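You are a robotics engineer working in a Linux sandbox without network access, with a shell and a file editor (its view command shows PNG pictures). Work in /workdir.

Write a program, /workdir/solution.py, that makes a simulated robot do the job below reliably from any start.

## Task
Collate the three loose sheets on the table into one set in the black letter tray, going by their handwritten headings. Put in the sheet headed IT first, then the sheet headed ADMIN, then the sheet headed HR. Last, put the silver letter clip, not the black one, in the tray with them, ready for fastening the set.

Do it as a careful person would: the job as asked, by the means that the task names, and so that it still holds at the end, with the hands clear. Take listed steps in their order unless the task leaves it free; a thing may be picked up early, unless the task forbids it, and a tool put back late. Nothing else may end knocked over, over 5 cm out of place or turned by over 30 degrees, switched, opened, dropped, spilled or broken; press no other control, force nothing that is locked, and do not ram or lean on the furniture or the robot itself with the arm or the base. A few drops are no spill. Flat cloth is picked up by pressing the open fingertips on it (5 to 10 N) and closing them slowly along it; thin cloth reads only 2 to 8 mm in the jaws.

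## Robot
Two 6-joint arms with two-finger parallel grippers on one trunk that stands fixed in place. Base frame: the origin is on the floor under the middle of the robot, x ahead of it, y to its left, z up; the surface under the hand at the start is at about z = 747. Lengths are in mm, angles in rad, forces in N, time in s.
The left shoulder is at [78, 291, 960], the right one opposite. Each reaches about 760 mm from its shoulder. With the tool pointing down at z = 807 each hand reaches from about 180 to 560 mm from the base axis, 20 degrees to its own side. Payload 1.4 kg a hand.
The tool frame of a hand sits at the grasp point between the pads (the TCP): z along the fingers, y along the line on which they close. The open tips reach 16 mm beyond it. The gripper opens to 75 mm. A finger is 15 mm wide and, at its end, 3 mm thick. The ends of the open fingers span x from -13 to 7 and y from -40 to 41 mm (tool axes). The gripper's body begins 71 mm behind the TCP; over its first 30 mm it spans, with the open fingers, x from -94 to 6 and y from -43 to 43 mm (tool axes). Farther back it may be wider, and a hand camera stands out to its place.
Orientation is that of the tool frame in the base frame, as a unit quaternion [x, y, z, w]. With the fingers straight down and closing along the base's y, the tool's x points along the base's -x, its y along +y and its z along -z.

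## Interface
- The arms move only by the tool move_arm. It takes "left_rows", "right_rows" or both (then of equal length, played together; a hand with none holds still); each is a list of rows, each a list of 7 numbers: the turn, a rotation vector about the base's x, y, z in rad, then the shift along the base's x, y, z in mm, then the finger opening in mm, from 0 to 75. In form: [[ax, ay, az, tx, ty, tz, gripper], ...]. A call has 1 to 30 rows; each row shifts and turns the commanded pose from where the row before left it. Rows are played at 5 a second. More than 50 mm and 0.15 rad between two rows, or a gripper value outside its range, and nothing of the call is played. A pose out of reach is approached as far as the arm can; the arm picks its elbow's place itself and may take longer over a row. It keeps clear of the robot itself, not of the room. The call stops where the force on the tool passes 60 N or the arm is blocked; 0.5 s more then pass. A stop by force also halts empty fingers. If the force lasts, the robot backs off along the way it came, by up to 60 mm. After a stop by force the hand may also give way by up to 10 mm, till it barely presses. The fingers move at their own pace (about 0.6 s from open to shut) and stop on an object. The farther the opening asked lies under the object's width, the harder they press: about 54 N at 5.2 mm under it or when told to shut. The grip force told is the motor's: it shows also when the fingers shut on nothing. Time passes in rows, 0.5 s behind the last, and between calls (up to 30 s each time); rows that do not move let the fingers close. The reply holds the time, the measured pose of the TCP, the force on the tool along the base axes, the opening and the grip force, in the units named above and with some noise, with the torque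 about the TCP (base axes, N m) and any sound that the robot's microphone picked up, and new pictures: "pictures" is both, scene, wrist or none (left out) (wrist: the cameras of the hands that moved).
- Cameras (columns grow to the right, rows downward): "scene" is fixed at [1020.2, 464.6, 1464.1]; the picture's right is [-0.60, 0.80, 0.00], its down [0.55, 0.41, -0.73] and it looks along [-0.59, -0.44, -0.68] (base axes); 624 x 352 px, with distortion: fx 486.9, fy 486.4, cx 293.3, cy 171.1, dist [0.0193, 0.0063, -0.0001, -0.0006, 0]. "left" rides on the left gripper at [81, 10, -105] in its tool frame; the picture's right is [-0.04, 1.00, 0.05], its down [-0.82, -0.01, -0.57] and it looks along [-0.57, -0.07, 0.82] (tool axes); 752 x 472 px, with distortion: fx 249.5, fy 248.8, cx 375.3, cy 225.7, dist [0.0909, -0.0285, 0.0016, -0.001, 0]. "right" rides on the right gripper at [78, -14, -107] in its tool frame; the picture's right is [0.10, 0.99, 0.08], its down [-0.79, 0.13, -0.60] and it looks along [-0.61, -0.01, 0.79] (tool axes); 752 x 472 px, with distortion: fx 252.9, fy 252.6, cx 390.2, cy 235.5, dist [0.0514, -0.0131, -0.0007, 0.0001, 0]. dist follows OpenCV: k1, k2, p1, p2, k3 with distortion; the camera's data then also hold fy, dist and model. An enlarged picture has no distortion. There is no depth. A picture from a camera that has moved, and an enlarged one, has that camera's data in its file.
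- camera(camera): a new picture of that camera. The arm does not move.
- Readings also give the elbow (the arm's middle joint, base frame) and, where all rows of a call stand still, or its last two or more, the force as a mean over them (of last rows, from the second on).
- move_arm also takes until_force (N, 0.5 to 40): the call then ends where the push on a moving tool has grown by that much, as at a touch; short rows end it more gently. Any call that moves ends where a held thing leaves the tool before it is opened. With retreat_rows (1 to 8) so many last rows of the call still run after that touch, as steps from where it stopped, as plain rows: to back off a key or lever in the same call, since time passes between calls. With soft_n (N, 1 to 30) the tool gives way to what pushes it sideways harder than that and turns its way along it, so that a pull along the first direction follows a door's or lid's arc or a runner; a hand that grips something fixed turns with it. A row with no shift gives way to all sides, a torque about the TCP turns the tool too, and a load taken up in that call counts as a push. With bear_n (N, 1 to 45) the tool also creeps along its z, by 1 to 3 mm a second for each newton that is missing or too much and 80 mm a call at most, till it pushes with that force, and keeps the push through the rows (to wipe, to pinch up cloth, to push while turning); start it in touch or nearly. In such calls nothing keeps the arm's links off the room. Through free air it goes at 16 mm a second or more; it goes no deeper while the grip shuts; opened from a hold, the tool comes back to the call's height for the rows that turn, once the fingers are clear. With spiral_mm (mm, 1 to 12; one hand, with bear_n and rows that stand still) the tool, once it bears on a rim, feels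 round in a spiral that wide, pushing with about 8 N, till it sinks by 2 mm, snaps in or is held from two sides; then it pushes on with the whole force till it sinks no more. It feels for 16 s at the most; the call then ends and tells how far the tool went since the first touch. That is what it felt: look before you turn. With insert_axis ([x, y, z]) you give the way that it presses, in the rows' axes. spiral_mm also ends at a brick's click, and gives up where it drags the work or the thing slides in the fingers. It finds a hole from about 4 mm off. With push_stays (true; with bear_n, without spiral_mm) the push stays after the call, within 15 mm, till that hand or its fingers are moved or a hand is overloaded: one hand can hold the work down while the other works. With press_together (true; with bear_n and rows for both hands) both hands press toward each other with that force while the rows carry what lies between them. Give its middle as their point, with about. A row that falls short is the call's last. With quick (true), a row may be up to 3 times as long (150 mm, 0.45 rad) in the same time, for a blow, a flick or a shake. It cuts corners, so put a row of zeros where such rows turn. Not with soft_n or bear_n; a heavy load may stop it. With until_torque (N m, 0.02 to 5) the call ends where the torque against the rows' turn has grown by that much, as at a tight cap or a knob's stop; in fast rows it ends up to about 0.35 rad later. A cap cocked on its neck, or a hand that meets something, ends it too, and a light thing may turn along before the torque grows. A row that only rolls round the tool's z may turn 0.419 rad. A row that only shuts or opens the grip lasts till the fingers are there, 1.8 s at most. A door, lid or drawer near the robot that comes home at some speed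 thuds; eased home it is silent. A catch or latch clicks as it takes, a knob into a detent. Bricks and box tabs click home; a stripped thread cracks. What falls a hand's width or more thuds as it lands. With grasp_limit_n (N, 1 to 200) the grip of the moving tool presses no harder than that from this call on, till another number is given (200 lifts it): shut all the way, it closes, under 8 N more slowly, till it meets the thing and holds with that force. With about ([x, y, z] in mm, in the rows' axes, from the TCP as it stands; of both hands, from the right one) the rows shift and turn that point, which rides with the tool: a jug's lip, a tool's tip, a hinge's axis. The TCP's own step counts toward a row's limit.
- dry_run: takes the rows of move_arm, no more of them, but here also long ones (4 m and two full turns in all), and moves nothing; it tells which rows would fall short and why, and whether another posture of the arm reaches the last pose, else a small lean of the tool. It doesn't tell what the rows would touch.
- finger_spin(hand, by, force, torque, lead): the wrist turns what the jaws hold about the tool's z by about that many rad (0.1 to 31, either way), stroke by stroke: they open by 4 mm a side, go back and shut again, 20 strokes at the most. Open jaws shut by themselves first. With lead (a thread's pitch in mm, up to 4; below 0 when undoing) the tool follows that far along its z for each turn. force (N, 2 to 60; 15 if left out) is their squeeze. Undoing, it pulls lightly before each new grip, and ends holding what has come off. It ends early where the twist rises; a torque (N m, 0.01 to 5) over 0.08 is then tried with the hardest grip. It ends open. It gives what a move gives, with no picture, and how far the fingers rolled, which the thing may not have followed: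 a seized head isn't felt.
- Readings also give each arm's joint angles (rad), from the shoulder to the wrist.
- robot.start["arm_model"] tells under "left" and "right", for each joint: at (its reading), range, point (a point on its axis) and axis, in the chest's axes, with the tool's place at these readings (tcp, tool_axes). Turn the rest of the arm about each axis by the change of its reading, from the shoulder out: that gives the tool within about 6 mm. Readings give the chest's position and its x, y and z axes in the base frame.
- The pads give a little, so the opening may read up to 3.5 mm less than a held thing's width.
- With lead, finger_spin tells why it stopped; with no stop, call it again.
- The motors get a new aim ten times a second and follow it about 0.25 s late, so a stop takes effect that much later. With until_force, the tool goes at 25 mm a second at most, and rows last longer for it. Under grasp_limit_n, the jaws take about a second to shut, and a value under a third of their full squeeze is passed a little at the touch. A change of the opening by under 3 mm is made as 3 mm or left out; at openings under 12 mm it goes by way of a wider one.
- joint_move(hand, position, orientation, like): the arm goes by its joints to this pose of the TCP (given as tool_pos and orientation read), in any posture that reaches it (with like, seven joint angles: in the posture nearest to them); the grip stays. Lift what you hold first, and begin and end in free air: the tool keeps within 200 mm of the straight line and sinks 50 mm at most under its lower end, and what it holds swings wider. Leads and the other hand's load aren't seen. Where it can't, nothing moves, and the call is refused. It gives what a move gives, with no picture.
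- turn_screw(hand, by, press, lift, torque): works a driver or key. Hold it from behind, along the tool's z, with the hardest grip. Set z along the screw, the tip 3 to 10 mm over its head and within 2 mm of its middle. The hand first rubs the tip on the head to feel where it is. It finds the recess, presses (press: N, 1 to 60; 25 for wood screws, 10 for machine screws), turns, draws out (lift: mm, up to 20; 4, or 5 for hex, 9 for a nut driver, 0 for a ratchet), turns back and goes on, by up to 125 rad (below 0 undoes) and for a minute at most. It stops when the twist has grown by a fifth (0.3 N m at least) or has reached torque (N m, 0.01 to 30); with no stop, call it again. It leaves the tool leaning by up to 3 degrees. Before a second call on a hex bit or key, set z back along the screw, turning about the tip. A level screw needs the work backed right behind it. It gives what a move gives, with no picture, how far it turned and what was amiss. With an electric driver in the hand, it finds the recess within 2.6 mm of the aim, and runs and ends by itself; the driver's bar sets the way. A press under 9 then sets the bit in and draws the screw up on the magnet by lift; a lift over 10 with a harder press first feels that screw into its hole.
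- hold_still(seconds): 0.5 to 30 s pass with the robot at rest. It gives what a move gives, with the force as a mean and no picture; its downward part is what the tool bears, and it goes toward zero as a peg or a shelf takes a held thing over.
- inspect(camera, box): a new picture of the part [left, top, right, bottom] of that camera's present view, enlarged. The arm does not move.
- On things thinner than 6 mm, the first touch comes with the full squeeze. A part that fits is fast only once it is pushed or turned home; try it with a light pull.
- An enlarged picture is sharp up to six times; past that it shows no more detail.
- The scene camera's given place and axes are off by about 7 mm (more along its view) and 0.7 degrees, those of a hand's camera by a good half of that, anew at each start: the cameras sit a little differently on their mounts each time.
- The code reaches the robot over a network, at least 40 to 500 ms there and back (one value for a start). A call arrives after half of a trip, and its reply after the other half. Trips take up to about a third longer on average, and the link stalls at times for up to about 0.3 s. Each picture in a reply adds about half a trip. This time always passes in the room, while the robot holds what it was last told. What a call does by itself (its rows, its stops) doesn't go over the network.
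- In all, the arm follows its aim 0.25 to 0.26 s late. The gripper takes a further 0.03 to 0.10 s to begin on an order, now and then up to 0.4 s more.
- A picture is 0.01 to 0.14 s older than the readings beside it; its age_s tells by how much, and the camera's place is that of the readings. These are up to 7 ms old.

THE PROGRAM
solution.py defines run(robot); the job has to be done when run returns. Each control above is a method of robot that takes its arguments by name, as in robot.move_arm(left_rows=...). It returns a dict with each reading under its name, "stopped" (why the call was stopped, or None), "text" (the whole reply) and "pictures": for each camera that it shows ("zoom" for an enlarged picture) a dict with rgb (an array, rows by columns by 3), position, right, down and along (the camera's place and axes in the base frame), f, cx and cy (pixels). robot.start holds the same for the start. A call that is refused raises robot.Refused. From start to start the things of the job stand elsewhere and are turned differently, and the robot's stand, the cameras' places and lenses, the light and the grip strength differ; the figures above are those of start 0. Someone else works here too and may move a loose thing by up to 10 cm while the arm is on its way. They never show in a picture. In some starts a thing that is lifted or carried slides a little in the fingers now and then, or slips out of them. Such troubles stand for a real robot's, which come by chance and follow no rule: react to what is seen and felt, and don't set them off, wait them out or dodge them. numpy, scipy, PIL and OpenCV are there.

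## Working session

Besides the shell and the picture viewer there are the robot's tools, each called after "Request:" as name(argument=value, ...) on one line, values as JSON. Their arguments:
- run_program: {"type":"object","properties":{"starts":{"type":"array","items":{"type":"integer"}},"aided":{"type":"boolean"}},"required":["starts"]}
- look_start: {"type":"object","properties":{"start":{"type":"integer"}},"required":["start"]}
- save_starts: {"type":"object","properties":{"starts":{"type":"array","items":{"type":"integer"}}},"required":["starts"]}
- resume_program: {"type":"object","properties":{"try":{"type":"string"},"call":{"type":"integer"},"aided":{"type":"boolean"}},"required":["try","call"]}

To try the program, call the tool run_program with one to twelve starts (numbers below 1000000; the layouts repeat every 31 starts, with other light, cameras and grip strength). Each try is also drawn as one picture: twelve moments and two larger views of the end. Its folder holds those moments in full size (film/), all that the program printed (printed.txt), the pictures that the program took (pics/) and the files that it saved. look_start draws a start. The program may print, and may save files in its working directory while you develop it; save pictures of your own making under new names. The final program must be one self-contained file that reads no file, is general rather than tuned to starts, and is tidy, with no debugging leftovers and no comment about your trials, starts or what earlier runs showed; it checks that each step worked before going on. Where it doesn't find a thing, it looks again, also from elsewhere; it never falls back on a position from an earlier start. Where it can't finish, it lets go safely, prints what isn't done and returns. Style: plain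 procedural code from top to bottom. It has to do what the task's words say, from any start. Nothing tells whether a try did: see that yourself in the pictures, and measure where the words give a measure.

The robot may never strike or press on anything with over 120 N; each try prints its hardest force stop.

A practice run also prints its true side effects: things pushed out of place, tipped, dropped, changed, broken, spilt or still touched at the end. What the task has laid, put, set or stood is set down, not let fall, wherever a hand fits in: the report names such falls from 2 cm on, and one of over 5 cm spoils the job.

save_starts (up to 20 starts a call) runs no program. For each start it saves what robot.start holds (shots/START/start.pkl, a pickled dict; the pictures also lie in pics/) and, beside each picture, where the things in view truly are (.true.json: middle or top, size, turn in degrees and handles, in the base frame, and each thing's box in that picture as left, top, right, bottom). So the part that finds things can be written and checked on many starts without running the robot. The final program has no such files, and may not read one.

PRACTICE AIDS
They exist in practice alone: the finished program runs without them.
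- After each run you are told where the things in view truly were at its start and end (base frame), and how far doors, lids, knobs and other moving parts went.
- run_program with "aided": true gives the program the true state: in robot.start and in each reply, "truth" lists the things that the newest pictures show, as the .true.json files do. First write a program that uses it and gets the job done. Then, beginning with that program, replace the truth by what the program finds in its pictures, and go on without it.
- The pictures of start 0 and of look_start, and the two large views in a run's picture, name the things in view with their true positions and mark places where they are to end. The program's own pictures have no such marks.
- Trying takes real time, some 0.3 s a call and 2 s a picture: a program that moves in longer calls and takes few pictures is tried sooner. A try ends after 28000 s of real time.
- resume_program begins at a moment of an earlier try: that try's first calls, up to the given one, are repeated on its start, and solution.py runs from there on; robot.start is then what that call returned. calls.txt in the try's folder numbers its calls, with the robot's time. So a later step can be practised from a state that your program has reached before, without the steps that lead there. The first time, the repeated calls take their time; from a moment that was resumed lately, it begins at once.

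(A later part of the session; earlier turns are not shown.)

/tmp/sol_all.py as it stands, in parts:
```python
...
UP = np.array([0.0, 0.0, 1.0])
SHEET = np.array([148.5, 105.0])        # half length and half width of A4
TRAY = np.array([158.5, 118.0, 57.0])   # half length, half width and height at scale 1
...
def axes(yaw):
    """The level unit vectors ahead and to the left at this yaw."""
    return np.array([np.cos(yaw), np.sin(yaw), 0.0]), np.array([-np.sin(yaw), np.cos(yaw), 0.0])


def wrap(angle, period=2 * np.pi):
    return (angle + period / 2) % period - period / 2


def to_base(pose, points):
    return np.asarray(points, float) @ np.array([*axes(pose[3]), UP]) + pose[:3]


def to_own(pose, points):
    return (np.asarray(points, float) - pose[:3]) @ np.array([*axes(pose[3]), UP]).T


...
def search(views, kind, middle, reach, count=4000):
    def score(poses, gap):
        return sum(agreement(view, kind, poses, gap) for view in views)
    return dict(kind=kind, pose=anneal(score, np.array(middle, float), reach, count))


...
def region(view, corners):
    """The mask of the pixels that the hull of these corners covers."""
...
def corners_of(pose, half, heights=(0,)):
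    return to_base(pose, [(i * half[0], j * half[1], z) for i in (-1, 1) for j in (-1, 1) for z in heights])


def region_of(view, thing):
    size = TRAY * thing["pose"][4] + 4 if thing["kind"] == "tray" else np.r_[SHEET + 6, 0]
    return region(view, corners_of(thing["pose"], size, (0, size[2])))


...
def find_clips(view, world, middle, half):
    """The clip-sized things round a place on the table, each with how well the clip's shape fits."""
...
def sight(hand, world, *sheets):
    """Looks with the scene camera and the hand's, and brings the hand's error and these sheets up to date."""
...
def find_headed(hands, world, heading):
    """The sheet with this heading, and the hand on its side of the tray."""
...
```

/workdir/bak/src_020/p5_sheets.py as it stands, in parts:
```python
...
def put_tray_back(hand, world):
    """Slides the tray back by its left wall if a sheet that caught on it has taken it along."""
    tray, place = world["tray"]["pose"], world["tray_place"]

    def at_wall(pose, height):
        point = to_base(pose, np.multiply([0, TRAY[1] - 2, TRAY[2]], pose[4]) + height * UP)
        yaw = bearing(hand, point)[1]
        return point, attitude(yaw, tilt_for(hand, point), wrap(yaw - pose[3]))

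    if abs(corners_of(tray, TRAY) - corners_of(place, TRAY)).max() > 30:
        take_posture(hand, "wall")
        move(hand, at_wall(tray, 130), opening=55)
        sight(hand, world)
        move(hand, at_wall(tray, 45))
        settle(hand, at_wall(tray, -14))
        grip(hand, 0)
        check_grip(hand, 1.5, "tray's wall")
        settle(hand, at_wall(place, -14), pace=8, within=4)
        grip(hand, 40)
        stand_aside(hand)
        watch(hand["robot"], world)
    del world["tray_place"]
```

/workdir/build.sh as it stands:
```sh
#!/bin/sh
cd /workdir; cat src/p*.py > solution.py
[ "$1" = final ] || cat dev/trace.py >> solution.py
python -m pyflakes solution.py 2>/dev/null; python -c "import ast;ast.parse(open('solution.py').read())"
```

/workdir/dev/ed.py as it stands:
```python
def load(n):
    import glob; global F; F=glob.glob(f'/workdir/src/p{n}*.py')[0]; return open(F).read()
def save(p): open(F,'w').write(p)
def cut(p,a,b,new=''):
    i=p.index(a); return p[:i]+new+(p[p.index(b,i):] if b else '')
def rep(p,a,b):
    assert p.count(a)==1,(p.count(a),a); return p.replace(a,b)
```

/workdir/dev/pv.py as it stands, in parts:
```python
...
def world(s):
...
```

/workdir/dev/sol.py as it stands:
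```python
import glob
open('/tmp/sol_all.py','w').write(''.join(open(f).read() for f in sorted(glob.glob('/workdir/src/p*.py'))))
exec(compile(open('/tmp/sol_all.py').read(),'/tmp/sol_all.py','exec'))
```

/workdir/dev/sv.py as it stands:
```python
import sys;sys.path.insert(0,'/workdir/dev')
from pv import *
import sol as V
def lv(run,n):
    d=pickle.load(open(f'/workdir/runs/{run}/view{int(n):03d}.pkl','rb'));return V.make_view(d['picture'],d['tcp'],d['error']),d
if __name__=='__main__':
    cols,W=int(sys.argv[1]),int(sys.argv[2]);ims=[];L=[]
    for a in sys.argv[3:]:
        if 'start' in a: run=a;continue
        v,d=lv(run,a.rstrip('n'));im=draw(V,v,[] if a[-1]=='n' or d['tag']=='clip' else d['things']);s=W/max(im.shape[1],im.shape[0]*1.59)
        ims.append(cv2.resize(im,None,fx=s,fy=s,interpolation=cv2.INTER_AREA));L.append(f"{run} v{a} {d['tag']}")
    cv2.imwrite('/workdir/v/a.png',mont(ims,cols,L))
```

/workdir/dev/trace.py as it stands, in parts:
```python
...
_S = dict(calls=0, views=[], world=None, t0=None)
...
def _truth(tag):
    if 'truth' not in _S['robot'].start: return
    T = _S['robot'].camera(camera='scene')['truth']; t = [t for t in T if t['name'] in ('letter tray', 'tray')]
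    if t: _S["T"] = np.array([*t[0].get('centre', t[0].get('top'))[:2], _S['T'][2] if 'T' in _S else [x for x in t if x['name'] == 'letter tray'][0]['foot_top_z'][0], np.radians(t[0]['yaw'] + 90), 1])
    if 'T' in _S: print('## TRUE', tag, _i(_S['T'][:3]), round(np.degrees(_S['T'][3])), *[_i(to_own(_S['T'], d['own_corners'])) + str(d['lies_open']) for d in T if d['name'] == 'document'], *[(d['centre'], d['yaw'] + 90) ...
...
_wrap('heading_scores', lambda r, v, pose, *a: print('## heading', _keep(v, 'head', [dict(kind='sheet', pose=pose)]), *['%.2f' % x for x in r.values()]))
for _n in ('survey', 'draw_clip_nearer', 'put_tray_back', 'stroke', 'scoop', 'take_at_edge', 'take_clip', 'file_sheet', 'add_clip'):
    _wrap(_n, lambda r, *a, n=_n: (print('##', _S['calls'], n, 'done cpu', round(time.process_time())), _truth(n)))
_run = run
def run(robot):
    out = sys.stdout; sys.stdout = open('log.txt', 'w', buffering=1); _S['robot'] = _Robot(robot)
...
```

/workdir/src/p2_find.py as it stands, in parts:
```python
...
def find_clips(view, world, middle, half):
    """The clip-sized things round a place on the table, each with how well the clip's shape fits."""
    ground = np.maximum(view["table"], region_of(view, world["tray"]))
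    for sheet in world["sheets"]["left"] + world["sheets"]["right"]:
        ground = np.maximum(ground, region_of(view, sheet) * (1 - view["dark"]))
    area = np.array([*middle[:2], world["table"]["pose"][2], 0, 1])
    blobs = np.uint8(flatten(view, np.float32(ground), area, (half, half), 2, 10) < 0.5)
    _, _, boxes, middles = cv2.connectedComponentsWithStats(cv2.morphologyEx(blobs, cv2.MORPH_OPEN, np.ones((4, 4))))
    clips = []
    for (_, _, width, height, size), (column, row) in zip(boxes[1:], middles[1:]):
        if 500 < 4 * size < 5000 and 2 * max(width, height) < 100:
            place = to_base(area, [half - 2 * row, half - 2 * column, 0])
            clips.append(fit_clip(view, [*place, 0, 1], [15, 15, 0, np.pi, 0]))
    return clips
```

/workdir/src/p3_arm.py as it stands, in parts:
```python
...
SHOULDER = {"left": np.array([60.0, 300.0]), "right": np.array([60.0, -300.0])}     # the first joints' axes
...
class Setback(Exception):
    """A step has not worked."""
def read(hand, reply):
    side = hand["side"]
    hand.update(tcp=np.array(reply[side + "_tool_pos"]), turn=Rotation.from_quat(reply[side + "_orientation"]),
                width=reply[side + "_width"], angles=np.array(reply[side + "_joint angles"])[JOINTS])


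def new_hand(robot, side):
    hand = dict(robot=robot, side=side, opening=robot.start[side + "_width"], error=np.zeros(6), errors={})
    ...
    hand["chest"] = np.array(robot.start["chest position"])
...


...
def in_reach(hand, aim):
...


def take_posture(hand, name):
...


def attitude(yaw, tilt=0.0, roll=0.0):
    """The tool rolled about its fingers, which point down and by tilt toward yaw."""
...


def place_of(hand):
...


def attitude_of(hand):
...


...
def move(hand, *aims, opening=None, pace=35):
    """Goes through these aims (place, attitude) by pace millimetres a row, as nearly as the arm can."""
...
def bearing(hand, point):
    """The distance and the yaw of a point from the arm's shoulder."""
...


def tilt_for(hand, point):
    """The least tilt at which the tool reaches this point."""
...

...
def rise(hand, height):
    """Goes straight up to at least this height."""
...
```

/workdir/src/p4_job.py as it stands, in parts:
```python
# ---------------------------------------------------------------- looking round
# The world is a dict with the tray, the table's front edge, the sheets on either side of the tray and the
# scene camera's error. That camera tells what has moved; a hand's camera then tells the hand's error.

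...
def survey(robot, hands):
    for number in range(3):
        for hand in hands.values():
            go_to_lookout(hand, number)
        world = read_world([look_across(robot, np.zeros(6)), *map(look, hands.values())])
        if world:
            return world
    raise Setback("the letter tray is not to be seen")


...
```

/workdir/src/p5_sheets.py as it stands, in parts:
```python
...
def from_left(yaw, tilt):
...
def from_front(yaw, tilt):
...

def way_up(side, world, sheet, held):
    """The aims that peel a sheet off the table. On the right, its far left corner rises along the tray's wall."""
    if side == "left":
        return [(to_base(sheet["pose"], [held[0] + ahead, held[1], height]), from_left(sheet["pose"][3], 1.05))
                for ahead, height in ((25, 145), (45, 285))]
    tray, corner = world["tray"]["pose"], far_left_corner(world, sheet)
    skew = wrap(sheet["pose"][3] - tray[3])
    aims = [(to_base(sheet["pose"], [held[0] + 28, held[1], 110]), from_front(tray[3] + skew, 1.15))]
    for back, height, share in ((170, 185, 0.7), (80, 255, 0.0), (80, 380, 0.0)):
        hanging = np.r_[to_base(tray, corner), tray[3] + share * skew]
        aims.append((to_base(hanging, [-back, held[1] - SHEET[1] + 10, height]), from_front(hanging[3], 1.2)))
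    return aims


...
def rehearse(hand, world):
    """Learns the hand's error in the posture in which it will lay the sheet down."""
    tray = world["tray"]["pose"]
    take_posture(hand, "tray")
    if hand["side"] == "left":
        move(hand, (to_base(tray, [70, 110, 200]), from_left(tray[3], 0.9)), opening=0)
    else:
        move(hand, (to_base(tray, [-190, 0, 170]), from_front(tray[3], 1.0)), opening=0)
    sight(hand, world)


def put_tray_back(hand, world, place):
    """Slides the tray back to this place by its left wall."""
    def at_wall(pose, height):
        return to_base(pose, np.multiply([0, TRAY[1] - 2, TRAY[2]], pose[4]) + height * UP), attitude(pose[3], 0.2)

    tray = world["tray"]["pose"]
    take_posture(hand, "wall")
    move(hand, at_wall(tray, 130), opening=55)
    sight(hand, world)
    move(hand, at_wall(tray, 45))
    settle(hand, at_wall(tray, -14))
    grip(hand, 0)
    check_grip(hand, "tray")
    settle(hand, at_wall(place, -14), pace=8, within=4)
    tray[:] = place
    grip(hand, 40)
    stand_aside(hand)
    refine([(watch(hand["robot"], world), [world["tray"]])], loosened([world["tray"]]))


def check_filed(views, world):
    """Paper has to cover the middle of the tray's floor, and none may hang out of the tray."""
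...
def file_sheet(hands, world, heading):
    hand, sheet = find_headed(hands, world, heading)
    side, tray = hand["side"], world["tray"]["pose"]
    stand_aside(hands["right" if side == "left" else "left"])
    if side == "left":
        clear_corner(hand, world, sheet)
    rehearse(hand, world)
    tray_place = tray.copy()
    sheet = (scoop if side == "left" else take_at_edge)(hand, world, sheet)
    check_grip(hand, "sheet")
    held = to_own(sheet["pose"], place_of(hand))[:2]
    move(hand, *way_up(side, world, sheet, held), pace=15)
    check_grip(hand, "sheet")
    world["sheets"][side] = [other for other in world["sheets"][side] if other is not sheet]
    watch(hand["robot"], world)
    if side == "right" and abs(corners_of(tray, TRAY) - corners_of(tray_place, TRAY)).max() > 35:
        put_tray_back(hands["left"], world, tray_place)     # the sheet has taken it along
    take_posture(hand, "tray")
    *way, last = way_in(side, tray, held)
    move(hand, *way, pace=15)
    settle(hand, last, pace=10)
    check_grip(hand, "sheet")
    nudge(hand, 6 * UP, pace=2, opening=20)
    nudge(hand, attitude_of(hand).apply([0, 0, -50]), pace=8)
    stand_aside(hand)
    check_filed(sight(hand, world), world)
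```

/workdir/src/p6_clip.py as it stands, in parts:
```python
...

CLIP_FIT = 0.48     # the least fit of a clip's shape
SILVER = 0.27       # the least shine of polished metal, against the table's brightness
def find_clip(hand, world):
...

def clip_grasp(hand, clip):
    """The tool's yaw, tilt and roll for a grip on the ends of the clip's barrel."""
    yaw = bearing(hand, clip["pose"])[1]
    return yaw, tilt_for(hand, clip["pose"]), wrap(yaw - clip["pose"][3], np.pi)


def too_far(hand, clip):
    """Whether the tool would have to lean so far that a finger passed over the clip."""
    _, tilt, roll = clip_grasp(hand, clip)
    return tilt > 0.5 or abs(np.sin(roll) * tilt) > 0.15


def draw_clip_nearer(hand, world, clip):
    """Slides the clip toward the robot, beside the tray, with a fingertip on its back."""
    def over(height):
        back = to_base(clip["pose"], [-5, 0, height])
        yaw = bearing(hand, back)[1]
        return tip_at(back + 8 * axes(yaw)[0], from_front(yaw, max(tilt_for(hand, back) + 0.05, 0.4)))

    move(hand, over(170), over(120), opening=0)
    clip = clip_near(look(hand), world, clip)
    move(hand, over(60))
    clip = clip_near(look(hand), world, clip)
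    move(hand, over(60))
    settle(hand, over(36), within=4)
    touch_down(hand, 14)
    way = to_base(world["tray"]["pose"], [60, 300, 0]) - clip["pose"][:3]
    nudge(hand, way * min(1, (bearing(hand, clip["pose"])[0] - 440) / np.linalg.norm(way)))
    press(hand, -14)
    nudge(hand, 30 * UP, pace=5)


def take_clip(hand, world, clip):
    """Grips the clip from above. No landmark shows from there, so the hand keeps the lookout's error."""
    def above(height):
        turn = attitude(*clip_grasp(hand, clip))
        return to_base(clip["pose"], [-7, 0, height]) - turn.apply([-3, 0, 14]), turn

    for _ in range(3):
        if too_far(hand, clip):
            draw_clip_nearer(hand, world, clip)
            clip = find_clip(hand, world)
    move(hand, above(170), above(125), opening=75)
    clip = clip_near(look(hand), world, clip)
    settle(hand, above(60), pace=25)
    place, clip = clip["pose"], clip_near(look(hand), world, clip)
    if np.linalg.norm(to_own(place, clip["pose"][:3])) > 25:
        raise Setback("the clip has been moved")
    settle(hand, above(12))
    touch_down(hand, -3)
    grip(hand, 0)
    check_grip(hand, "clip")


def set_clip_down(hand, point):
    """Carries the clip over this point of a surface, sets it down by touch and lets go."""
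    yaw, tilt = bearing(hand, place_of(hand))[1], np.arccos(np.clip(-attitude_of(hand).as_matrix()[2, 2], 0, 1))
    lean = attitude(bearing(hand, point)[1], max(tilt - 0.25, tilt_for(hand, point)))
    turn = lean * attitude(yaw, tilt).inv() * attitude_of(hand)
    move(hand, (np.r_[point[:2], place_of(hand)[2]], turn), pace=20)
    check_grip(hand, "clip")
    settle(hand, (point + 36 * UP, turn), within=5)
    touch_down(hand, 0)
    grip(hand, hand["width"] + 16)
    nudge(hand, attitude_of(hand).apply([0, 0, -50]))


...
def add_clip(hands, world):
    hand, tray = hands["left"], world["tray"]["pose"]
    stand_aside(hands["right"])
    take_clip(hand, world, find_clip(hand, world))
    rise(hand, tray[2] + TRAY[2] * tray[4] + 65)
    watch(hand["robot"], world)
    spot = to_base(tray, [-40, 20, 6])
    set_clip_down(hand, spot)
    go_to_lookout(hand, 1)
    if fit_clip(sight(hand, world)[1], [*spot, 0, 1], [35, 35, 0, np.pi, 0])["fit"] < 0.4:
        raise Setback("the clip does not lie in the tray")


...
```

```bash
cd /workdir && sed -n 1,50p runs/028_start77/log.txt | grep -v touch_down | cut -c1-250 | sed 's/\[\[.*\]\]1.0//'; grep -n -A32 "## 225" runs/028_start77/log.txt | grep -v "touch_down/nudge" | cut -c1-200
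```

```text
   1 survey/go_to_lookout/move l [108,73,2] -> [389.9 348.5 999.8] F [0,0,-1] w 0.0  
   2 survey/go_to_lookout/move r [97,-356,30] -> [ 367.1 -371.4 1029.3] F [1,2,0] w 0.0  
## 5 world v1(-0.4 -0.3 0.1|-5 -4 1) v2(-0.5 0.5 0.0|0 -7 4) v3(1.6 4.0 3.9|4 10 -4) tray(515,116,748 49.9 s1.126)0.98 table(290,-60,748 49.6)0.81 sheet(291,268,748 33.2)0.86 sheet(786,4,748 63.9)0.56 sheet(733,-46,748 71.8)0.56
## 5 survey done cpu 14
## TRUE survey [509,122,740] 49  ([554.0, 477.0, 748.0], 125.0)
   7 sheet/find_headed/look_over/go_to_lookout/move l [0,1,0] -> [390.  349.6 999.9] F [1,0,1] w 0.0  
## 9 find_headed:over l v4 v5 (-0.5 0.5 -0.1|1 -7 4) 98/66 79/32 37/84 56/51 53/25 sheet(292,269,748 33.1)
## heading v6 0.89 0.54 0.62
## heading v7 0.90 0.54 0.62
   12 file_sheet/stand_aside/go_to_lookout/move r [3,1,0] -> [ 370.4 -370.4 1031.5] F [-6,2,-4] w 0.0  
   13 heet/clear_corner/find_clip/go_to_lookout/move l [-61,38,16] -> [ 331.   386.9 1014.8] F [4,1,2] w 0.0  
## 15 find_clip l v8 v9 (-1.2 0.2 -0.2|8 -10 1) 98/77 79/0 34/43 55/32 53/36
## clips v10 clip(553,468,748 123.6)fit0.53 shine0.53
   16 file_sheet/rehearse/move l [138,-136,-68] -> [468.3 253.8 949.1] F [-3,0,1] w 0.0  
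## 18 rehearse l v11 v12 (-0.5 0.5 0.3|9 -7 7) 98/48 79/0 34/16 56/33 53/20
   19 file_sheet/scoop/move l [-143,210,-99] -> [327.8 462.6 855.2] F [0,0,2] w 30.0  
## 21 scoop l v13 v14 (-0.9 -0.3 0.0|8 -9 11) 98/77 80/3 36/42 56/6 53/7 sheet(291,270,748 33.2)
   22 file_sheet/scoop/move l [-4,5,-45] -> [323.5 467.3 810.7] F [0,0,2] w 30.0  
   23 file_sheet/scoop/settle/move l [1,0,-36] -> [323.1 468.5 772.1] F [0,0,0] w 30.0  
   24 file_sheet/scoop/settle/nudge l [1,-1,2] -> [323.2 468.3 772.2] F [-1,-1,1] w 30.0  
   25 file_sheet/scoop/settle/nudge l [1,0,2] -> [323.5 468.  772.4] F [1,1,0] w 30.0  
   35 file_sheet/scoop/nudge l [25,-39,0] -> [346.1 448.2 762.6] F [-5,11,6] w 30.0  
   36 file_sheet/scoop/nudge l [-28,-30,8] -> [326.4 407.6 762.6] F [0,6,1] w 30.0  
   37 file_sheet/scoop/grip l [0,0,0] -> [322.2 399.2 761.6] F [0,0,2] w 1.6  
## 37 scoop done cpu 22
## TRUE scoop [509,122,740] 49  ([554.0, 477.0, 748.0], 125.0)
   39 file_sheet/move l [38,24,260] -> [ 358.2  420.9 1017.1] F [0,1,-2] w 1.6  
## MOVED v15 tray(452,238,748 51.8 s1.126) by [52,128] -0.11>0.81
   41 file_sheet/move l [127,-171,17] -> [ 485.   250.6 1043.2] F [-1,0,3] w 1.6  
   42 file_sheet/move l [-24,88,-163] -> [459.8 337.7 876.3] F [-5,-5,1] w 1.6  
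   43 file_sheet/settle/move l [-17,34,-61] -> [442.8 369.9 817. ] F [0,0,1] w 1.6  
   44 file_sheet/nudge l [0,0,6] -> [439.3 369.6 816.7] F [-1,-2,-1] w 20.5  
   45 file_sheet/nudge l [-27,20,37] -> [411.9 391.8 850.2] F [0,-1,-3] w 20.5  
   46 file_sheet/stand_aside/go_to_lookout/rise/move l [0,0,73] -> [415.8 391.8 925.4] F [1,1,-3] w 20.5  
   47 file_sheet/stand_aside/go_to_lookout/move l [-94,-2,93] -> [ 322.2  392.6 1018.6] F [2,2,-1] w 0.0  
## 49 file_sheet l v16 v17 (-2.4 -0.5 -1.0|6 0 -4) 80/82 79/0 -27/28 -15/-17
## 49 file_sheet done cpu 27
## TRUE file_sheet [446,244,740] 51  ([554.0, 477.0, 748.0], 125.0)
In the tray: the sheet headed IT.
   51 sheet/find_headed/look_over/go_to_lookout/move r [0,0,-2] -> [ 371.7 -369.9 1031.4] F [0,-1,1] w 0.0  
## 53 find_headed:over r v18 v19 (1.2 4.0 3.6|1 11 0) 81/10 79/82 62/50 56/25 sheet(772,28,748 62.4) sheet(669,82,748 71.2)
215:## 225 find_clip l v57 v58 (-1.3 -0.3 0.2|4 -10 0) 85/79 80/0
216-## clips v59 clip(551,472,748 127.1)fit0.51 shine0.55
217-   226 add_clip/take_clip/draw_clip_nearer/move l [231,98,-141] -> [554.5 477.3 894.8] F [-3,-1,1] w 0.0  
218-## clips v60 clip(669,337,748 127.3)fit0.33 shine0.25 clip(562,472,748 125.3)fit0.57 shine0.79
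219-   228 add_clip/take_clip/draw_clip_nearer/move l [11,2,-71] -> [564.  479.7 822.6] F [-6,-2,1] w 0.0  
220-## clips v61 clip(562,472,748 126.3)fit0.60 shine0.69
221-   230 add_clip/take_clip/draw_clip_nearer/move l [1,-1,1] -> [566.4 479.8 822.8] F [1,0,0] w 0.0  
222-   231 dd_clip/take_clip/draw_clip_nearer/settle/move l [-2,-1,-23] -> [566.5 478.8 801.2] F [0,1,2] w 0.0  
236-   245 e_clip/draw_clip_nearer/touch_down/press/nudge l [-4,-1,-7] -> [574.8 480.3 773.1] F [4,2,4] w 0.0  
237-   246 add_clip/take_clip/draw_clip_nearer/nudge l [-90,-3,0] -> [499.3 481.6 772.4] F [5,0,2] w 0.0  
238-   247 dd_clip/take_clip/draw_clip_nearer/press/nudge l [5,2,14] -> [490.5 479.4 773.5] F [1,-1,0] w 0.0  
239-   248 add_clip/take_clip/draw_clip_nearer/nudge l [0,0,30] -> [472.9 473.2 786.2] F [0,0,-4] w 0.0  
240-## 248 draw_clip_nearer done cpu 72
241-## TRUE draw_clip_nearer [405,200,740] 55 [[-142,101,6],[-138,-109,4],[158,-105,4],[155,105,8]]1.0 [[-143,94,7],[-147,-114,4],[150,-121,5],[154,88,7]]1.0 [[-136,107,7],[-146,-102,12],[151,-116,7],
242-   250 ip/take_clip/find_clip/go_to_lookout/rise/move l [0,0,144] -> [473.5 473.8 930.8] F [0,0,-2] w 0.0  
243-   251 dd_clip/take_clip/find_clip/go_to_lookout/move l [-148,-84,89] -> [ 330.7  391.1 1025.1] F [3,0,0] w 0.0  
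244-## MOVED v62 tray(411,194,748 54.8 s1.126) by [-45,11] -0.01>0.73
245-## 253 find_clip l v63 v64 (-1.4 -0.5 -0.2|3 -9 -1) 72/68 80/0
246-## clips v65 clip(461,464,748 124.1)fit0.57 shine0.41
247-   254 add_clip/take_clip/move l [130,78,-137] -> [459.6 469.  894.6] F [2,0,3] w 75.1  
```

View /workdir/runs/028_start77/film.png

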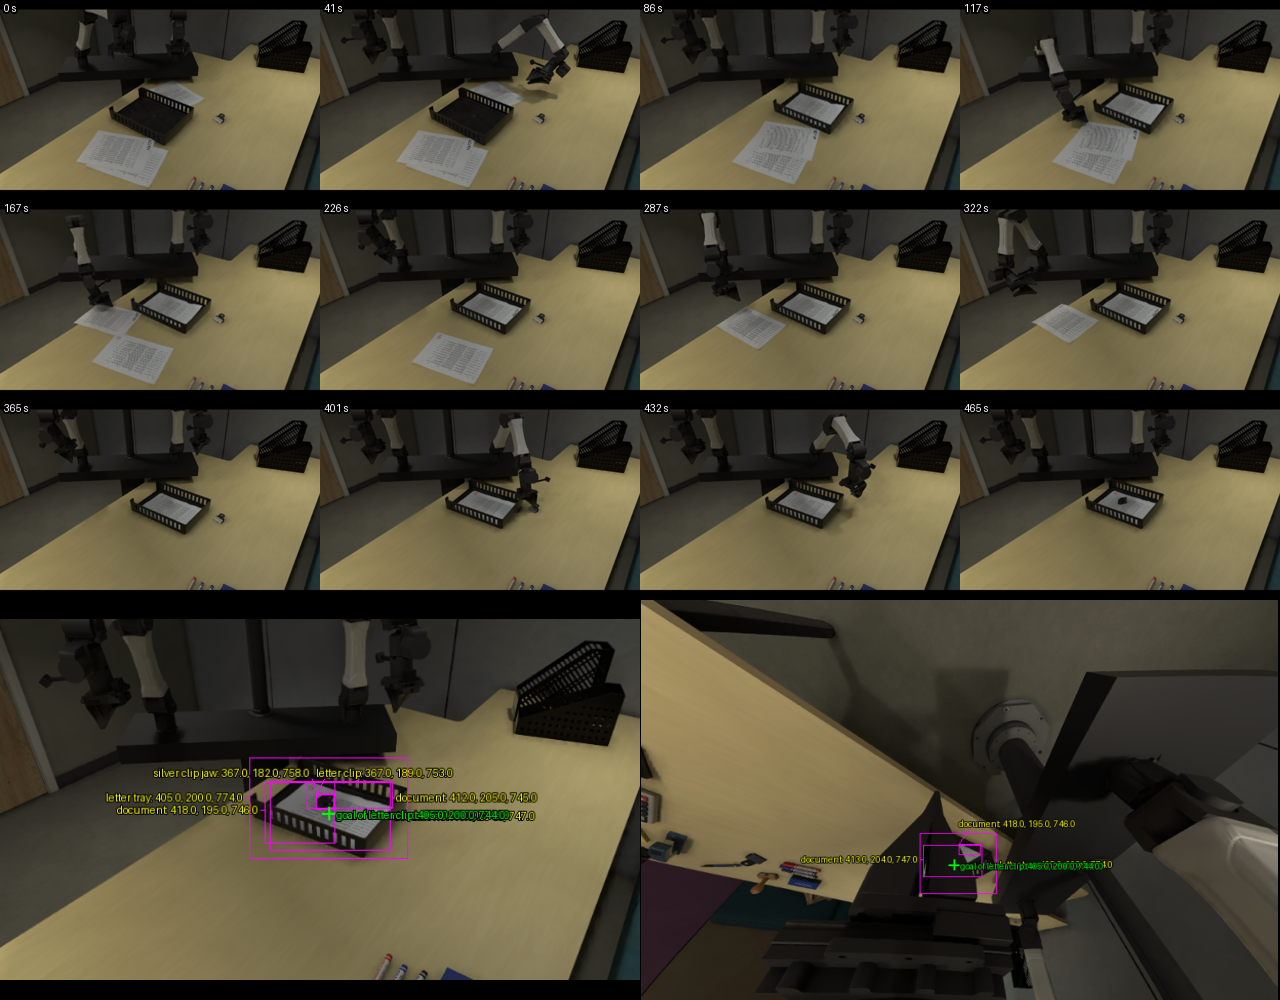

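```bash
cd /workdir && cat > dev/t_tray.py <<'E'
import glob,re,ast,sys,numpy as np
for f in sorted(glob.glob(f'/workdir/runs/{sys.argv[1]}_*/log.txt')):
    prev=None;o=[];s=''
    for l in open(f):
        w=l.split()
        if ' world ' in l and not s: s=re.search(r' s(\d\.\d+)',l)[1]
        if l.startswith('## MOVED') and 'tray(' in l:
            by=ast.literal_eval(re.search(r'by (\[.*?\])',l)[1])
            if np.hypot(*by)>15:o.append('M%s'%by)
        if l.startswith('## TRUE'):
            p=np.array(ast.literal_eval(w[3]));y=int(w[4])
            if prev is None:
                S=[np.array(ast.literal_eval(x[:x.rindex(']')+1])) for x in w[5:] if x.startswith('[[')];o.append('IT%s AD%s'%(S[0][2].tolist(),S[1][3].tolist()))
            elif np.linalg.norm(p-prev[0])>8 or abs(y-prev[1])>3:o.append('%s:%d/%d°'%(w[2][:6],np.linalg.norm(p-prev[0]),y-prev[1]))
            prev=p,y
    print(f.split('/')[-2].replace('_start','_'),s,*[x.replace(' ','') for x in o])
E
python dev/t_tray.py '02[478]'
```

```text
024_10 1.077 IT[84,129,0]AD[119,-113,5]
024_11 1.032 IT[84,128,0]AD[123,-128,0]
024_13 0.994 IT[85,128,0]AD[119,-119,0]
024_14 1.148 IT[82,129,5]AD[119,-116,14]
024_19 1.126 IT[83,126,4]AD[123,-116,15] M[-31,-13] stroke:33/-5° M[-48,-23] stroke:54/-9° put_tr:80/12° M[65,51]
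024_2 1.159 IT[85,125,5]AD[121,-114,5] stroke:32/-5° M[-71,-29] stroke:50/-8° put_tr:74/9° M[54,52]
024_29 1.140 IT[83,128,4]AD[140,-117,7] M[-51,-24] stroke:58/-7° put_tr:47/6° M[43,23]
024_8 1.132 IT[84,128,5]AD[120,-117,14] M[-16,-49] M[17,45]
027_1 1.036 IT[85,128,1]AD[118,-117,5]
027_10 1.077 IT[84,129,0]AD[119,-113,5]
027_17 0.991 IT[84,129,0]AD[118,-118,0]
027_2 1.159 IT[85,125,5]AD[121,-114,5]
027_23 1.072 IT[82,130,1]AD[120,-113,5] M[-43,-82]
027_28 1.087 IT[84,129,0]AD[134,-117,4]
027_29 1.142 IT[83,128,4]AD[140,-117,7] stroke:18/-3°
027_30 1.163 IT[85,126,6]AD[118,-115,6]
028_28 1.086 IT[84,129,0]AD[134,-117,4] M[-19,-40]
028_62 0.995 IT[85,128,0]AD[120,-119,0]
028_65 1.030 IT[85,129,0]AD[122,-114,4]
028_66 1.019 IT[85,127,0]AD[116,-117,4]
028_67 1.101 IT[83,129,0]AD[120,-116,4]
028_68 1.038 IT[83,129,1]AD[118,-116,5] M[-8,-33]
028_69 1.088 IT[84,128,0]AD[116,-116,6] M[-41,-100]
028_71 1.169 IT[86,125,6]AD[117,-116,7]
028_74 1.161 IT[88,127,6]AD[118,-114,7] M[7,-16] file_s:18/5°
028_77 1.126 IT[83,126,5]AD[118,-119,6] M[52,128] file_s:137/2° stroke:14/-2° draw_c:47/5° M[-45,11]
028_78 1.042 IT[85,128,0]AD[117,-118,4]
028_80 1.024 IT[84,129,0]AD[120,-115,4]
```

```bash
cd /workdir; sed -n '231,300p' runs/028_start66/log.txt | grep "##" | head -7 | cut -c1-160; export OMP_NUM_THREADS=1; python dev/sv.py 2 640 028_start66 $(sed -n '231,300p' runs/028_start66/log.txt | grep "find_clip l" | head -3 | awk '{if(NR==1)print substr($5,2)"n"; print substr($6,2)"n"}')
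```

```text
## 248 find_clip l v66 v67 (-4.7 -0.5 -1.6|-3 4 5) 96/64 99/0
## clips v68 clip(780,50,760 -56.3)fit0.41 shine0.12
## 251 find_clip l v69 v70 (-0.9 1.1 0.0|4 -12 -7) 96/44 99/6
## clips v71 clip(406,194,760 167.3)fit0.32 shine0.30
## 254 find_clip l v72 v73 (1.5 0.3 0.8|15 1 -8) 96/60 99/3
## clips v74
## 260 find_clip l v75 v76 (-0.9 2.0 1.1|15 -9 -9) 96/67 98/53
```

View /workdir/v/a.png

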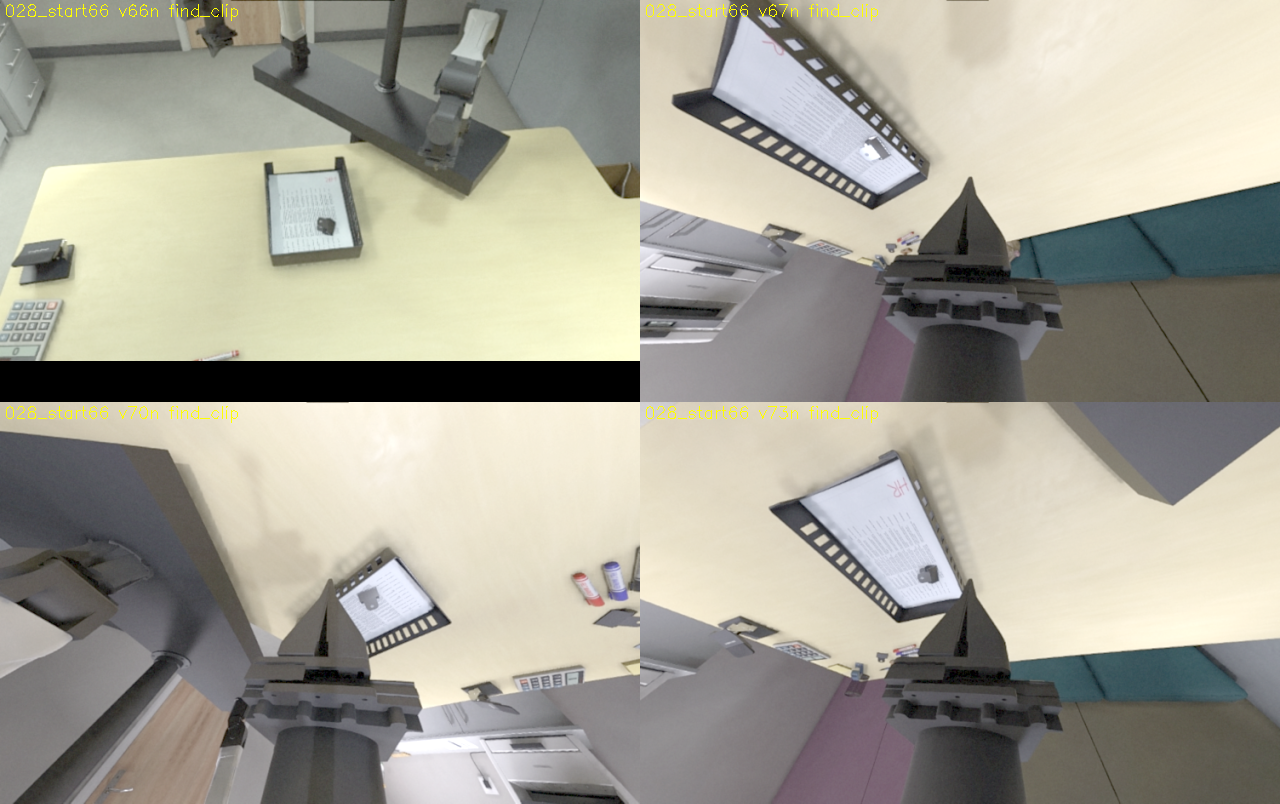

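```bash
cd /workdir && python - <<'E'
import sys;sys.path.insert(0,'dev')
from ed import *
p=load(2)
p=rep(p,'''    """The clip-sized things round a place on the table, each with how well the clip's shape fits."""
    ground = np.maximum(view["table"], region_of(view, world["tray"]))
''','''    """The clip-sized things round a place, on the table or on paper, each with how well the clip's shape fits."""
    tray = world["tray"]["pose"]
    ground = np.maximum(view["table"], region_of(view, world["tray"]))
    size = TRAY * tray[4]
    inside = region(view, corners_of(tray, SHEET - 8, (6,))) & region(view, corners_of(tray, size - 12, (size[2],)))
    if view["paper"][inside].sum() > inside.sum() / 2:
        ground[inside] = (view["paper"] * (view["light"] > np.median(view["light"][inside]) - 0.4))[inside]
''')
save(p)
E
./build.sh; cat dev/sol.py; cat > dev/t_intray.py <<'E'
import sys;sys.path.insert(0,'/workdir/dev')
from sv import *
import glob,re,ast
from multiprocessing import Pool
def one(f):
    run=f.split('/')[-2];L=open(f).read().splitlines();o=[]
    t=[l for l in L if l.startswith('## TRUE add_clip')]
    true=np.array(ast.literal_eval(t[-1][t[-1].rindex('(['):])[0]) if t else np.array([495,175,0])
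    for tag,sel in (('add_clip l',slice(-1,None)),('find_clip l',slice(-3,None) if '66' in run else slice(-1,None)),('file_sheet l',slice(-1,None))):
        for l in [l for l in L if re.match(r'## \d+ '+tag,l)][sel]:
            v,d=lv(run,l.split()[5][1:]);w=d['world']
            cl=V.find_clips(v,w,V.SHOULDER['left']+[400,-50],400)
            cl=[c for c in cl if (abs(V.to_own(w['tray']['pose'],c['pose'][:3])[:2])<V.TRAY[:2]).all()]
            o.append(tag[:4]+':'+' '.join('d%d f%.2f s%.2f'%(np.linalg.norm(c['pose'][:2]-true[:2]),c['fit'],c['shine']) for c in cl))
    return run+' '+' | '.join(o)
with Pool(8) as P:
    for r in P.map(one,sorted(glob.glob(f'/workdir/runs/{sys.argv[1]}_*/log.txt'))):print(r)
E
export OMP_NUM_THREADS=1; python dev/t_intray.py '02[478]'
```

```text
import glob
open('/tmp/sol_all.py','w').write(''.join(open(f).read() for f in sorted(glob.glob('/workdir/src/p*.py'))))
exec(compile(open('/tmp/sol_all.py').read(),'/tmp/sol_all.py','exec'))
024_start10 find: | file:
024_start11 add_:d1 f0.50 s0.85 | find: | file:
024_start13 add_:d6 f0.55 s0.52 | find: | file:
024_start14 add_:d3 f0.56 s0.68 | find: | file:
024_start19 add_:d0 f0.59 s0.53 | find: | file:
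024_start2 add_:d4 f0.54 s0.69 | find: | file:
024_start29 add_:d13 f0.51 s0.57 | find: | file:
024_start8 add_:d2 f0.56 s0.66 | find: | file:
027_start1 add_:d16 f0.62 s0.75 | find: | file:
027_start10 add_:d13 f0.62 s0.75 | find: | file:
027_start17 add_:d6 f0.55 s0.63 | find: | file:
027_start2 add_:d4 f0.56 s0.81 | find: | file:
027_start23 add_:d2 f0.56 s0.49 | find: | file:d134 f0.44 s0.21
027_start28 add_:d4 f0.56 s0.50 | find: | file:
027_start29 add_:d7 f0.49 s0.58 | find: | file:
027_start30 add_:d0 f0.53 s0.57 | find: | file:
028_start28 add_:d4 f0.50 s0.51 | find: | file:
028_start62 add_:d3 f0.57 s0.43 | find: | file:
028_start65 add_:d20 f0.50 s0.68 | find: | file:
028_start66 find:d7 f0.52 s1.17 | find:d11 f0.49 s0.52 | find:d45 f0.50 s0.44 | file:
028_start67 add_:d7 f0.56 s0.50 | find: | file:d175 f0.43 s0.42 d143 f0.43 s0.27
028_start68 add_:d3 f0.47 s0.56 | find: | file:
028_start69 add_:d6 f0.57 s0.52 | find: | file:
028_start71 add_:d11 f0.55 s0.57 | find: | file:d114 f0.35 s0.86
028_start74 add_:d3 f0.54 s0.63 | find: | file:
028_start77 add_:d8 f0.63 s1.42 | find: | file:
028_start78 add_:d5 f0.51 s0.54 | find: | file:
028_start80 add_:d10 f0.65 s0.57 | find: | file:
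```

```bash
cd /workdir && cat > dev/t_level.py <<'E'
import sys;sys.path.insert(0,'/workdir/dev')
import sol as V,pickle,numpy as np,types
r=types.SimpleNamespace(start=pickle.load(open('/workdir/shots/0/start.pkl','rb')));h=V.new_hand(r,'left')
for d in range(420,621,20):
    o=[]
    for roll in (-1.5,-1.2,-.9,-.6,-.3,0,.3,.6,.9,1.2,1.5):
        p=np.r_[V.SHOULDER['left'],750+12]+d*V.axes(.2)[0]
        t=next((t for t in np.arange(0,.85,.05) if V.in_reach(h,(p-V.attitude(.2+roll,t).apply([-3,0,14]),V.attitude(.2+roll,t)))),9)
        o.append('%.2f'%t if t<9 else '  - ')
    print(d,'%.2f |'%V.tilt_for(h,p),*o)
for s in range(31):
    import json,glob
    T=json.load(open(glob.glob(f'/workdir/shots/{s}/**/*scene*.true.json',recursive=True)[0]));T=T if isinstance(T,list) else T.get('things',T)
    c=[d for d in T if d['name']=='letter clip' and d['centre'][0]<900][0];b=V.bearing(h,np.array(c['centre']))
    if b[0]>450: print((s,round(b[0]),round(float(V.wrap(np.radians(c['yaw']+90)-b[1],np.pi)),2)),end=' ')
E
export OMP_NUM_THREADS=1; python dev/t_level.py
```

```text
420 0.00 | 0.00 0.00 0.00 0.00 0.00 0.00 0.00 0.00 0.00 0.00 0.00
440 0.00 | 0.00 0.00 0.00 0.00 0.00 0.00 0.00 0.00 0.00 0.00 0.00
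460 0.02 | 0.00 0.00 0.00 0.00 0.00 0.00 0.00 0.00 0.00 0.00 0.00
480 0.10 | 0.00 0.00 0.00 0.00 0.00 0.00 0.00 0.00 0.00 0.00 0.00
500 0.18 | 0.00 0.00 0.00 0.00 0.05 0.05 0.05 0.00 0.00 0.00 0.00
520 0.26 | 0.00 0.05 0.10 0.10 0.15 0.15 0.15 0.10 0.10 0.05 0.00
540 0.34 |   -  0.25 0.20 0.20 0.20 0.20 0.20 0.20 0.20 0.25   - 
560 0.42 |   -  0.50 0.35 0.30 0.30 0.30 0.30 0.30 0.35 0.50   - 
580 0.50 |   -  0.80 0.45 0.40 0.35 0.35 0.35 0.40 0.45 0.80   - 
600 0.58 |   -    -  0.60 0.50 0.45 0.45 0.45 0.50 0.60   -    - 
620 0.66 |   -    -  0.75 0.60 0.55 0.50 0.55 0.60 0.75   -    - 
(0, 480, 0.22) (3, 462, -0.65) (4, 516, -0.6) (7, 451, 0.5) (8, 482, 0.44) (10, 477, 0.22) (13, 534, 0.82) (14, 497, 1.41) (15, 525, -1.3) (19, 582, 1.13) (20, 476, -0.93) (23, 512, 0.25) (24, 484, 0.59) (25, 469, -0.85) (26, 519, 0.24) (28, 520, -0.59) 
```

```bash
cd /workdir && python - <<'E'
import sys;sys.path.insert(0,'dev')
from ed import *
p=load(6)
p=rep(p,'CLIP_FIT = 0.48 ','CLIP_FIT = 0.47 ')
p=cut(p,'def clip_grasp','def draw_clip_nearer','''def clip_grasp(hand, clip):
    """The tool's yaw and tilt for a grip on the ends of the clip's barrel.

    The tool leans only along the clip, so that both fingertips get down to what it lies on.
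    """
    outward = bearing(hand, clip["pose"])[1]
    yaw = outward + wrap(clip["pose"][3] - outward, np.pi)
    beyond = clip["pose"][:3] + 10 * axes(outward)[0] + 25 * UP
    return yaw, next((tilt for tilt in np.arange(0, 0.4, 0.05) if in_reach(hand, (beyond, attitude(yaw, tilt)))), 0.4)


def too_far(hand, clip):
    """Whether the tool would have to lean so far that its camera could meet the tray."""
    return clip_grasp(hand, clip)[1] > 0.32


def depth_in_tray(world, clip):
    """How far inside the tray's walls the clip lies."""
    tray = world["tray"]["pose"]
    return min((TRAY * tray[4] - abs(to_own(tray, clip["pose"][:3])))[:2])


''')
p=rep(p,'''    way = to_base(world["tray"]["pose"], [60, 300, 0]) - clip["pose"][:3]
''','''    tray = world["tray"]["pose"]
    x, y, _ = to_own(tray, clip["pose"][:3])
    past_corner = x + y > (TRAY[0] + TRAY[1]) * tray[4] + 60
    way = to_base(tray, [60 if past_corner else x, 300, 0]) - clip["pose"][:3]
''')
p=cut(p,'''    yaw, tilt = bearing(hand, place_of(hand))[1], np.arccos''','''    move(hand, (np.r_[point[:2], place_of''','''    _, closing, fingers = attitude_of(hand).as_matrix().T
    swing = bearing(hand, point)[1] - bearing(hand, place_of(hand))[1]
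    turn = attitude(np.arctan2(-closing[0], closing[1]) + swing, max(np.linalg.norm(fingers[:2]) - 0.2, 0))
''')
p=cut(p,'''    take_clip(hand, world, find_clip(hand, world))''','''    rise(hand, tray[2] + TRAY''','''    clip = find_clip(hand, world)
    if depth_in_tray(world, clip) > 0 and (depth_in_tray(world, clip) < 60 or too_far(hand, clip)):
        print("The clip has fallen into the tray where the fingers cannot take it again.")
        return
    take_clip(hand, world, clip)
''')
p=cut(p,'''    spot = to_base(tray, [-40, 20, 6])''','''        raise Setback("the clip does not lie''','''    set_clip_down(hand, to_base(tray, [-40, 20, 6]))
    if depth_in_tray(world, find_clip(hand, world)) < 0:
''')
save(p)
p=load(5)
p=cut(p,'def way_up','    tray, corner = world','''def way_up(side, world, sheet, held):
    """The aims that peel a sheet off the table. They end over the corner at the tray, so that it rises along the wall."""
    if side == "left":
        steps = [(held[0] + 15, held[1] - 35, 100), (130, -40, 150), (145, -70, 190), (145, -70, 300)]
        return [(to_base(sheet["pose"], step), from_left(sheet["pose"][3], 1.05)) for step in steps]
''')
p=rep(p,'''    for back, height, share in ((170, 185, 0.7), (80, 255, 0.0), (80, 380, 0.0)):
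        hanging = np.r_[to_base(tray, corner), tray[3] + share * skew]
        aims.append((to_base(hanging, [-back, held[1] - SHEET[1] + 10, height]), from_front(hanging[3], 1.2)))
''','''    for *step, share in ((-170, -95, 185, 0.7), (-80, -55, 250, 0.0), (-50, -25, 285, 0.0), (-50, -25, 385, 0.0)):
        hanging = np.r_[to_base(tray, corner), tray[3] + share * skew]
        aims.append((to_base(hanging, step), from_front(hanging[3], 1.2)))
''')
p=rep(p,'''def put_tray_back(hand, world, place):
    """Slides the tray back to this place by its left wall."""
''','''def displaced(tray, place):
    return abs(corners_of(tray, TRAY) - corners_of(place, TRAY)).max() > 35


def put_tray_back(hand, world):
    """If a sheet has taken the tray along, slides it back to its place by its left wall."""
''')
p=rep(p,'''    tray = world["tray"]["pose"]
    take_posture(hand, "wall")
''','''    tray, place = world["tray"]["pose"], world["tray_place"]
    if not displaced(tray, place):
        return
    take_posture(hand, "wall")
''')
p=rep(p,'''    hand, sheet = find_headed(hands, world, heading)
    side, tray = hand["side"], world["tray"]["pose"]
''','''    tray, left_at = world["tray"]["pose"], world["tray"]["pose"].copy()
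    hand, sheet = find_headed(hands, world, heading)
    side = hand["side"]
''')
p=rep(p,'''    tray_place = tray.copy()
''','''    if displaced(tray, left_at):        # by someone else
        world["tray_place"] = tray.copy()
''')
p=cut(p,'''    if side == "right" and abs(corners_of''','''    take_posture(hand, "tray")
    *way''','''    if side == "right":
        put_tray_back(hands["left"], world)
''')
p=rep(p,'''    check_filed(sight(hand, world), world)
''','''    check_filed(sight(hand, world), world)
    put_tray_back(hands["left"], world)
''')
save(p)
p=load(4)
p=rep(p,'''        if world:
            return world
''','''        if world:
            return dict(world, tray_place=world["tray"]["pose"].copy())
''')
p=rep(p,'''# The world is a dict with the tray, the table's front edge, the sheets on either side of the tray and the
# scene camera's error. That camera tells what has moved; a hand's camera then tells the hand's error.''','''# The world is a dict with the tray and its place, the table's front edge, the sheets on either side of the tray and
# the scene camera's error. That camera tells what has moved; a hand's camera then tells the hand's error.''')
save(p)
E
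sed -n '/^def file_sheet/,$p' src/p5_sheets.py
```

```text
def file_sheet(hands, world, heading):
    tray, left_at = world["tray"]["pose"], world["tray"]["pose"].copy()
    hand, sheet = find_headed(hands, world, heading)
    side = hand["side"]
    stand_aside(hands["right" if side == "left" else "left"])
    if side == "left":
        clear_corner(hand, world, sheet)
    rehearse(hand, world)
    if displaced(tray, left_at):        # by someone else
        world["tray_place"] = tray.copy()
    sheet = (scoop if side == "left" else take_at_edge)(hand, world, sheet)
    check_grip(hand, "sheet")
    held = to_own(sheet["pose"], place_of(hand))[:2]
    move(hand, *way_up(side, world, sheet, held), pace=15)
    check_grip(hand, "sheet")
    world["sheets"][side] = [other for other in world["sheets"][side] if other is not sheet]
    watch(hand["robot"], world)
    if side == "right":
        put_tray_back(hands["left"], world)
    take_posture(hand, "tray")
    *way, last = way_in(side, tray, held)
    move(hand, *way, pace=15)
    settle(hand, last, pace=10)
    check_grip(hand, "sheet")
    nudge(hand, 6 * UP, pace=2, opening=20)
    nudge(hand, attitude_of(hand).apply([0, 0, -50]), pace=8)
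    stand_aside(hand)
    check_filed(sight(hand, world), world)
    put_tray_back(hands["left"], world)
```

```bash
cd /workdir && python - <<'E'
import sys;sys.path.insert(0,'dev')
from ed import *
p=load(5)
p=rep(p,'''    check_filed(sight(hand, world), world)
    put_tray_back(hands["left"], world)
''','''    check_filed(sight(hand, world), world)
''')
p=rep(p,'''    tray, left_at = world''','''    put_tray_back(hands["left"], world)
    tray, left_at = world''')
save(p)
p=open('dev/trace.py').read()
p=rep(p,"'draw_clip_nearer', 'put_tray_back', ","'draw_clip_nearer', ")
p=rep(p,"_run = run\n","""_ptb = put_tray_back
def put_tray_back(h, w):
    c = _S['calls']; _ptb(h, w)
    if _S['calls'] > c: print('## put_tray_back done'); _truth('put_tray_back')
_run = run
""")
open('dev/trace.py','w').write(p)
E
./build.sh
```

```text
(no output)
```

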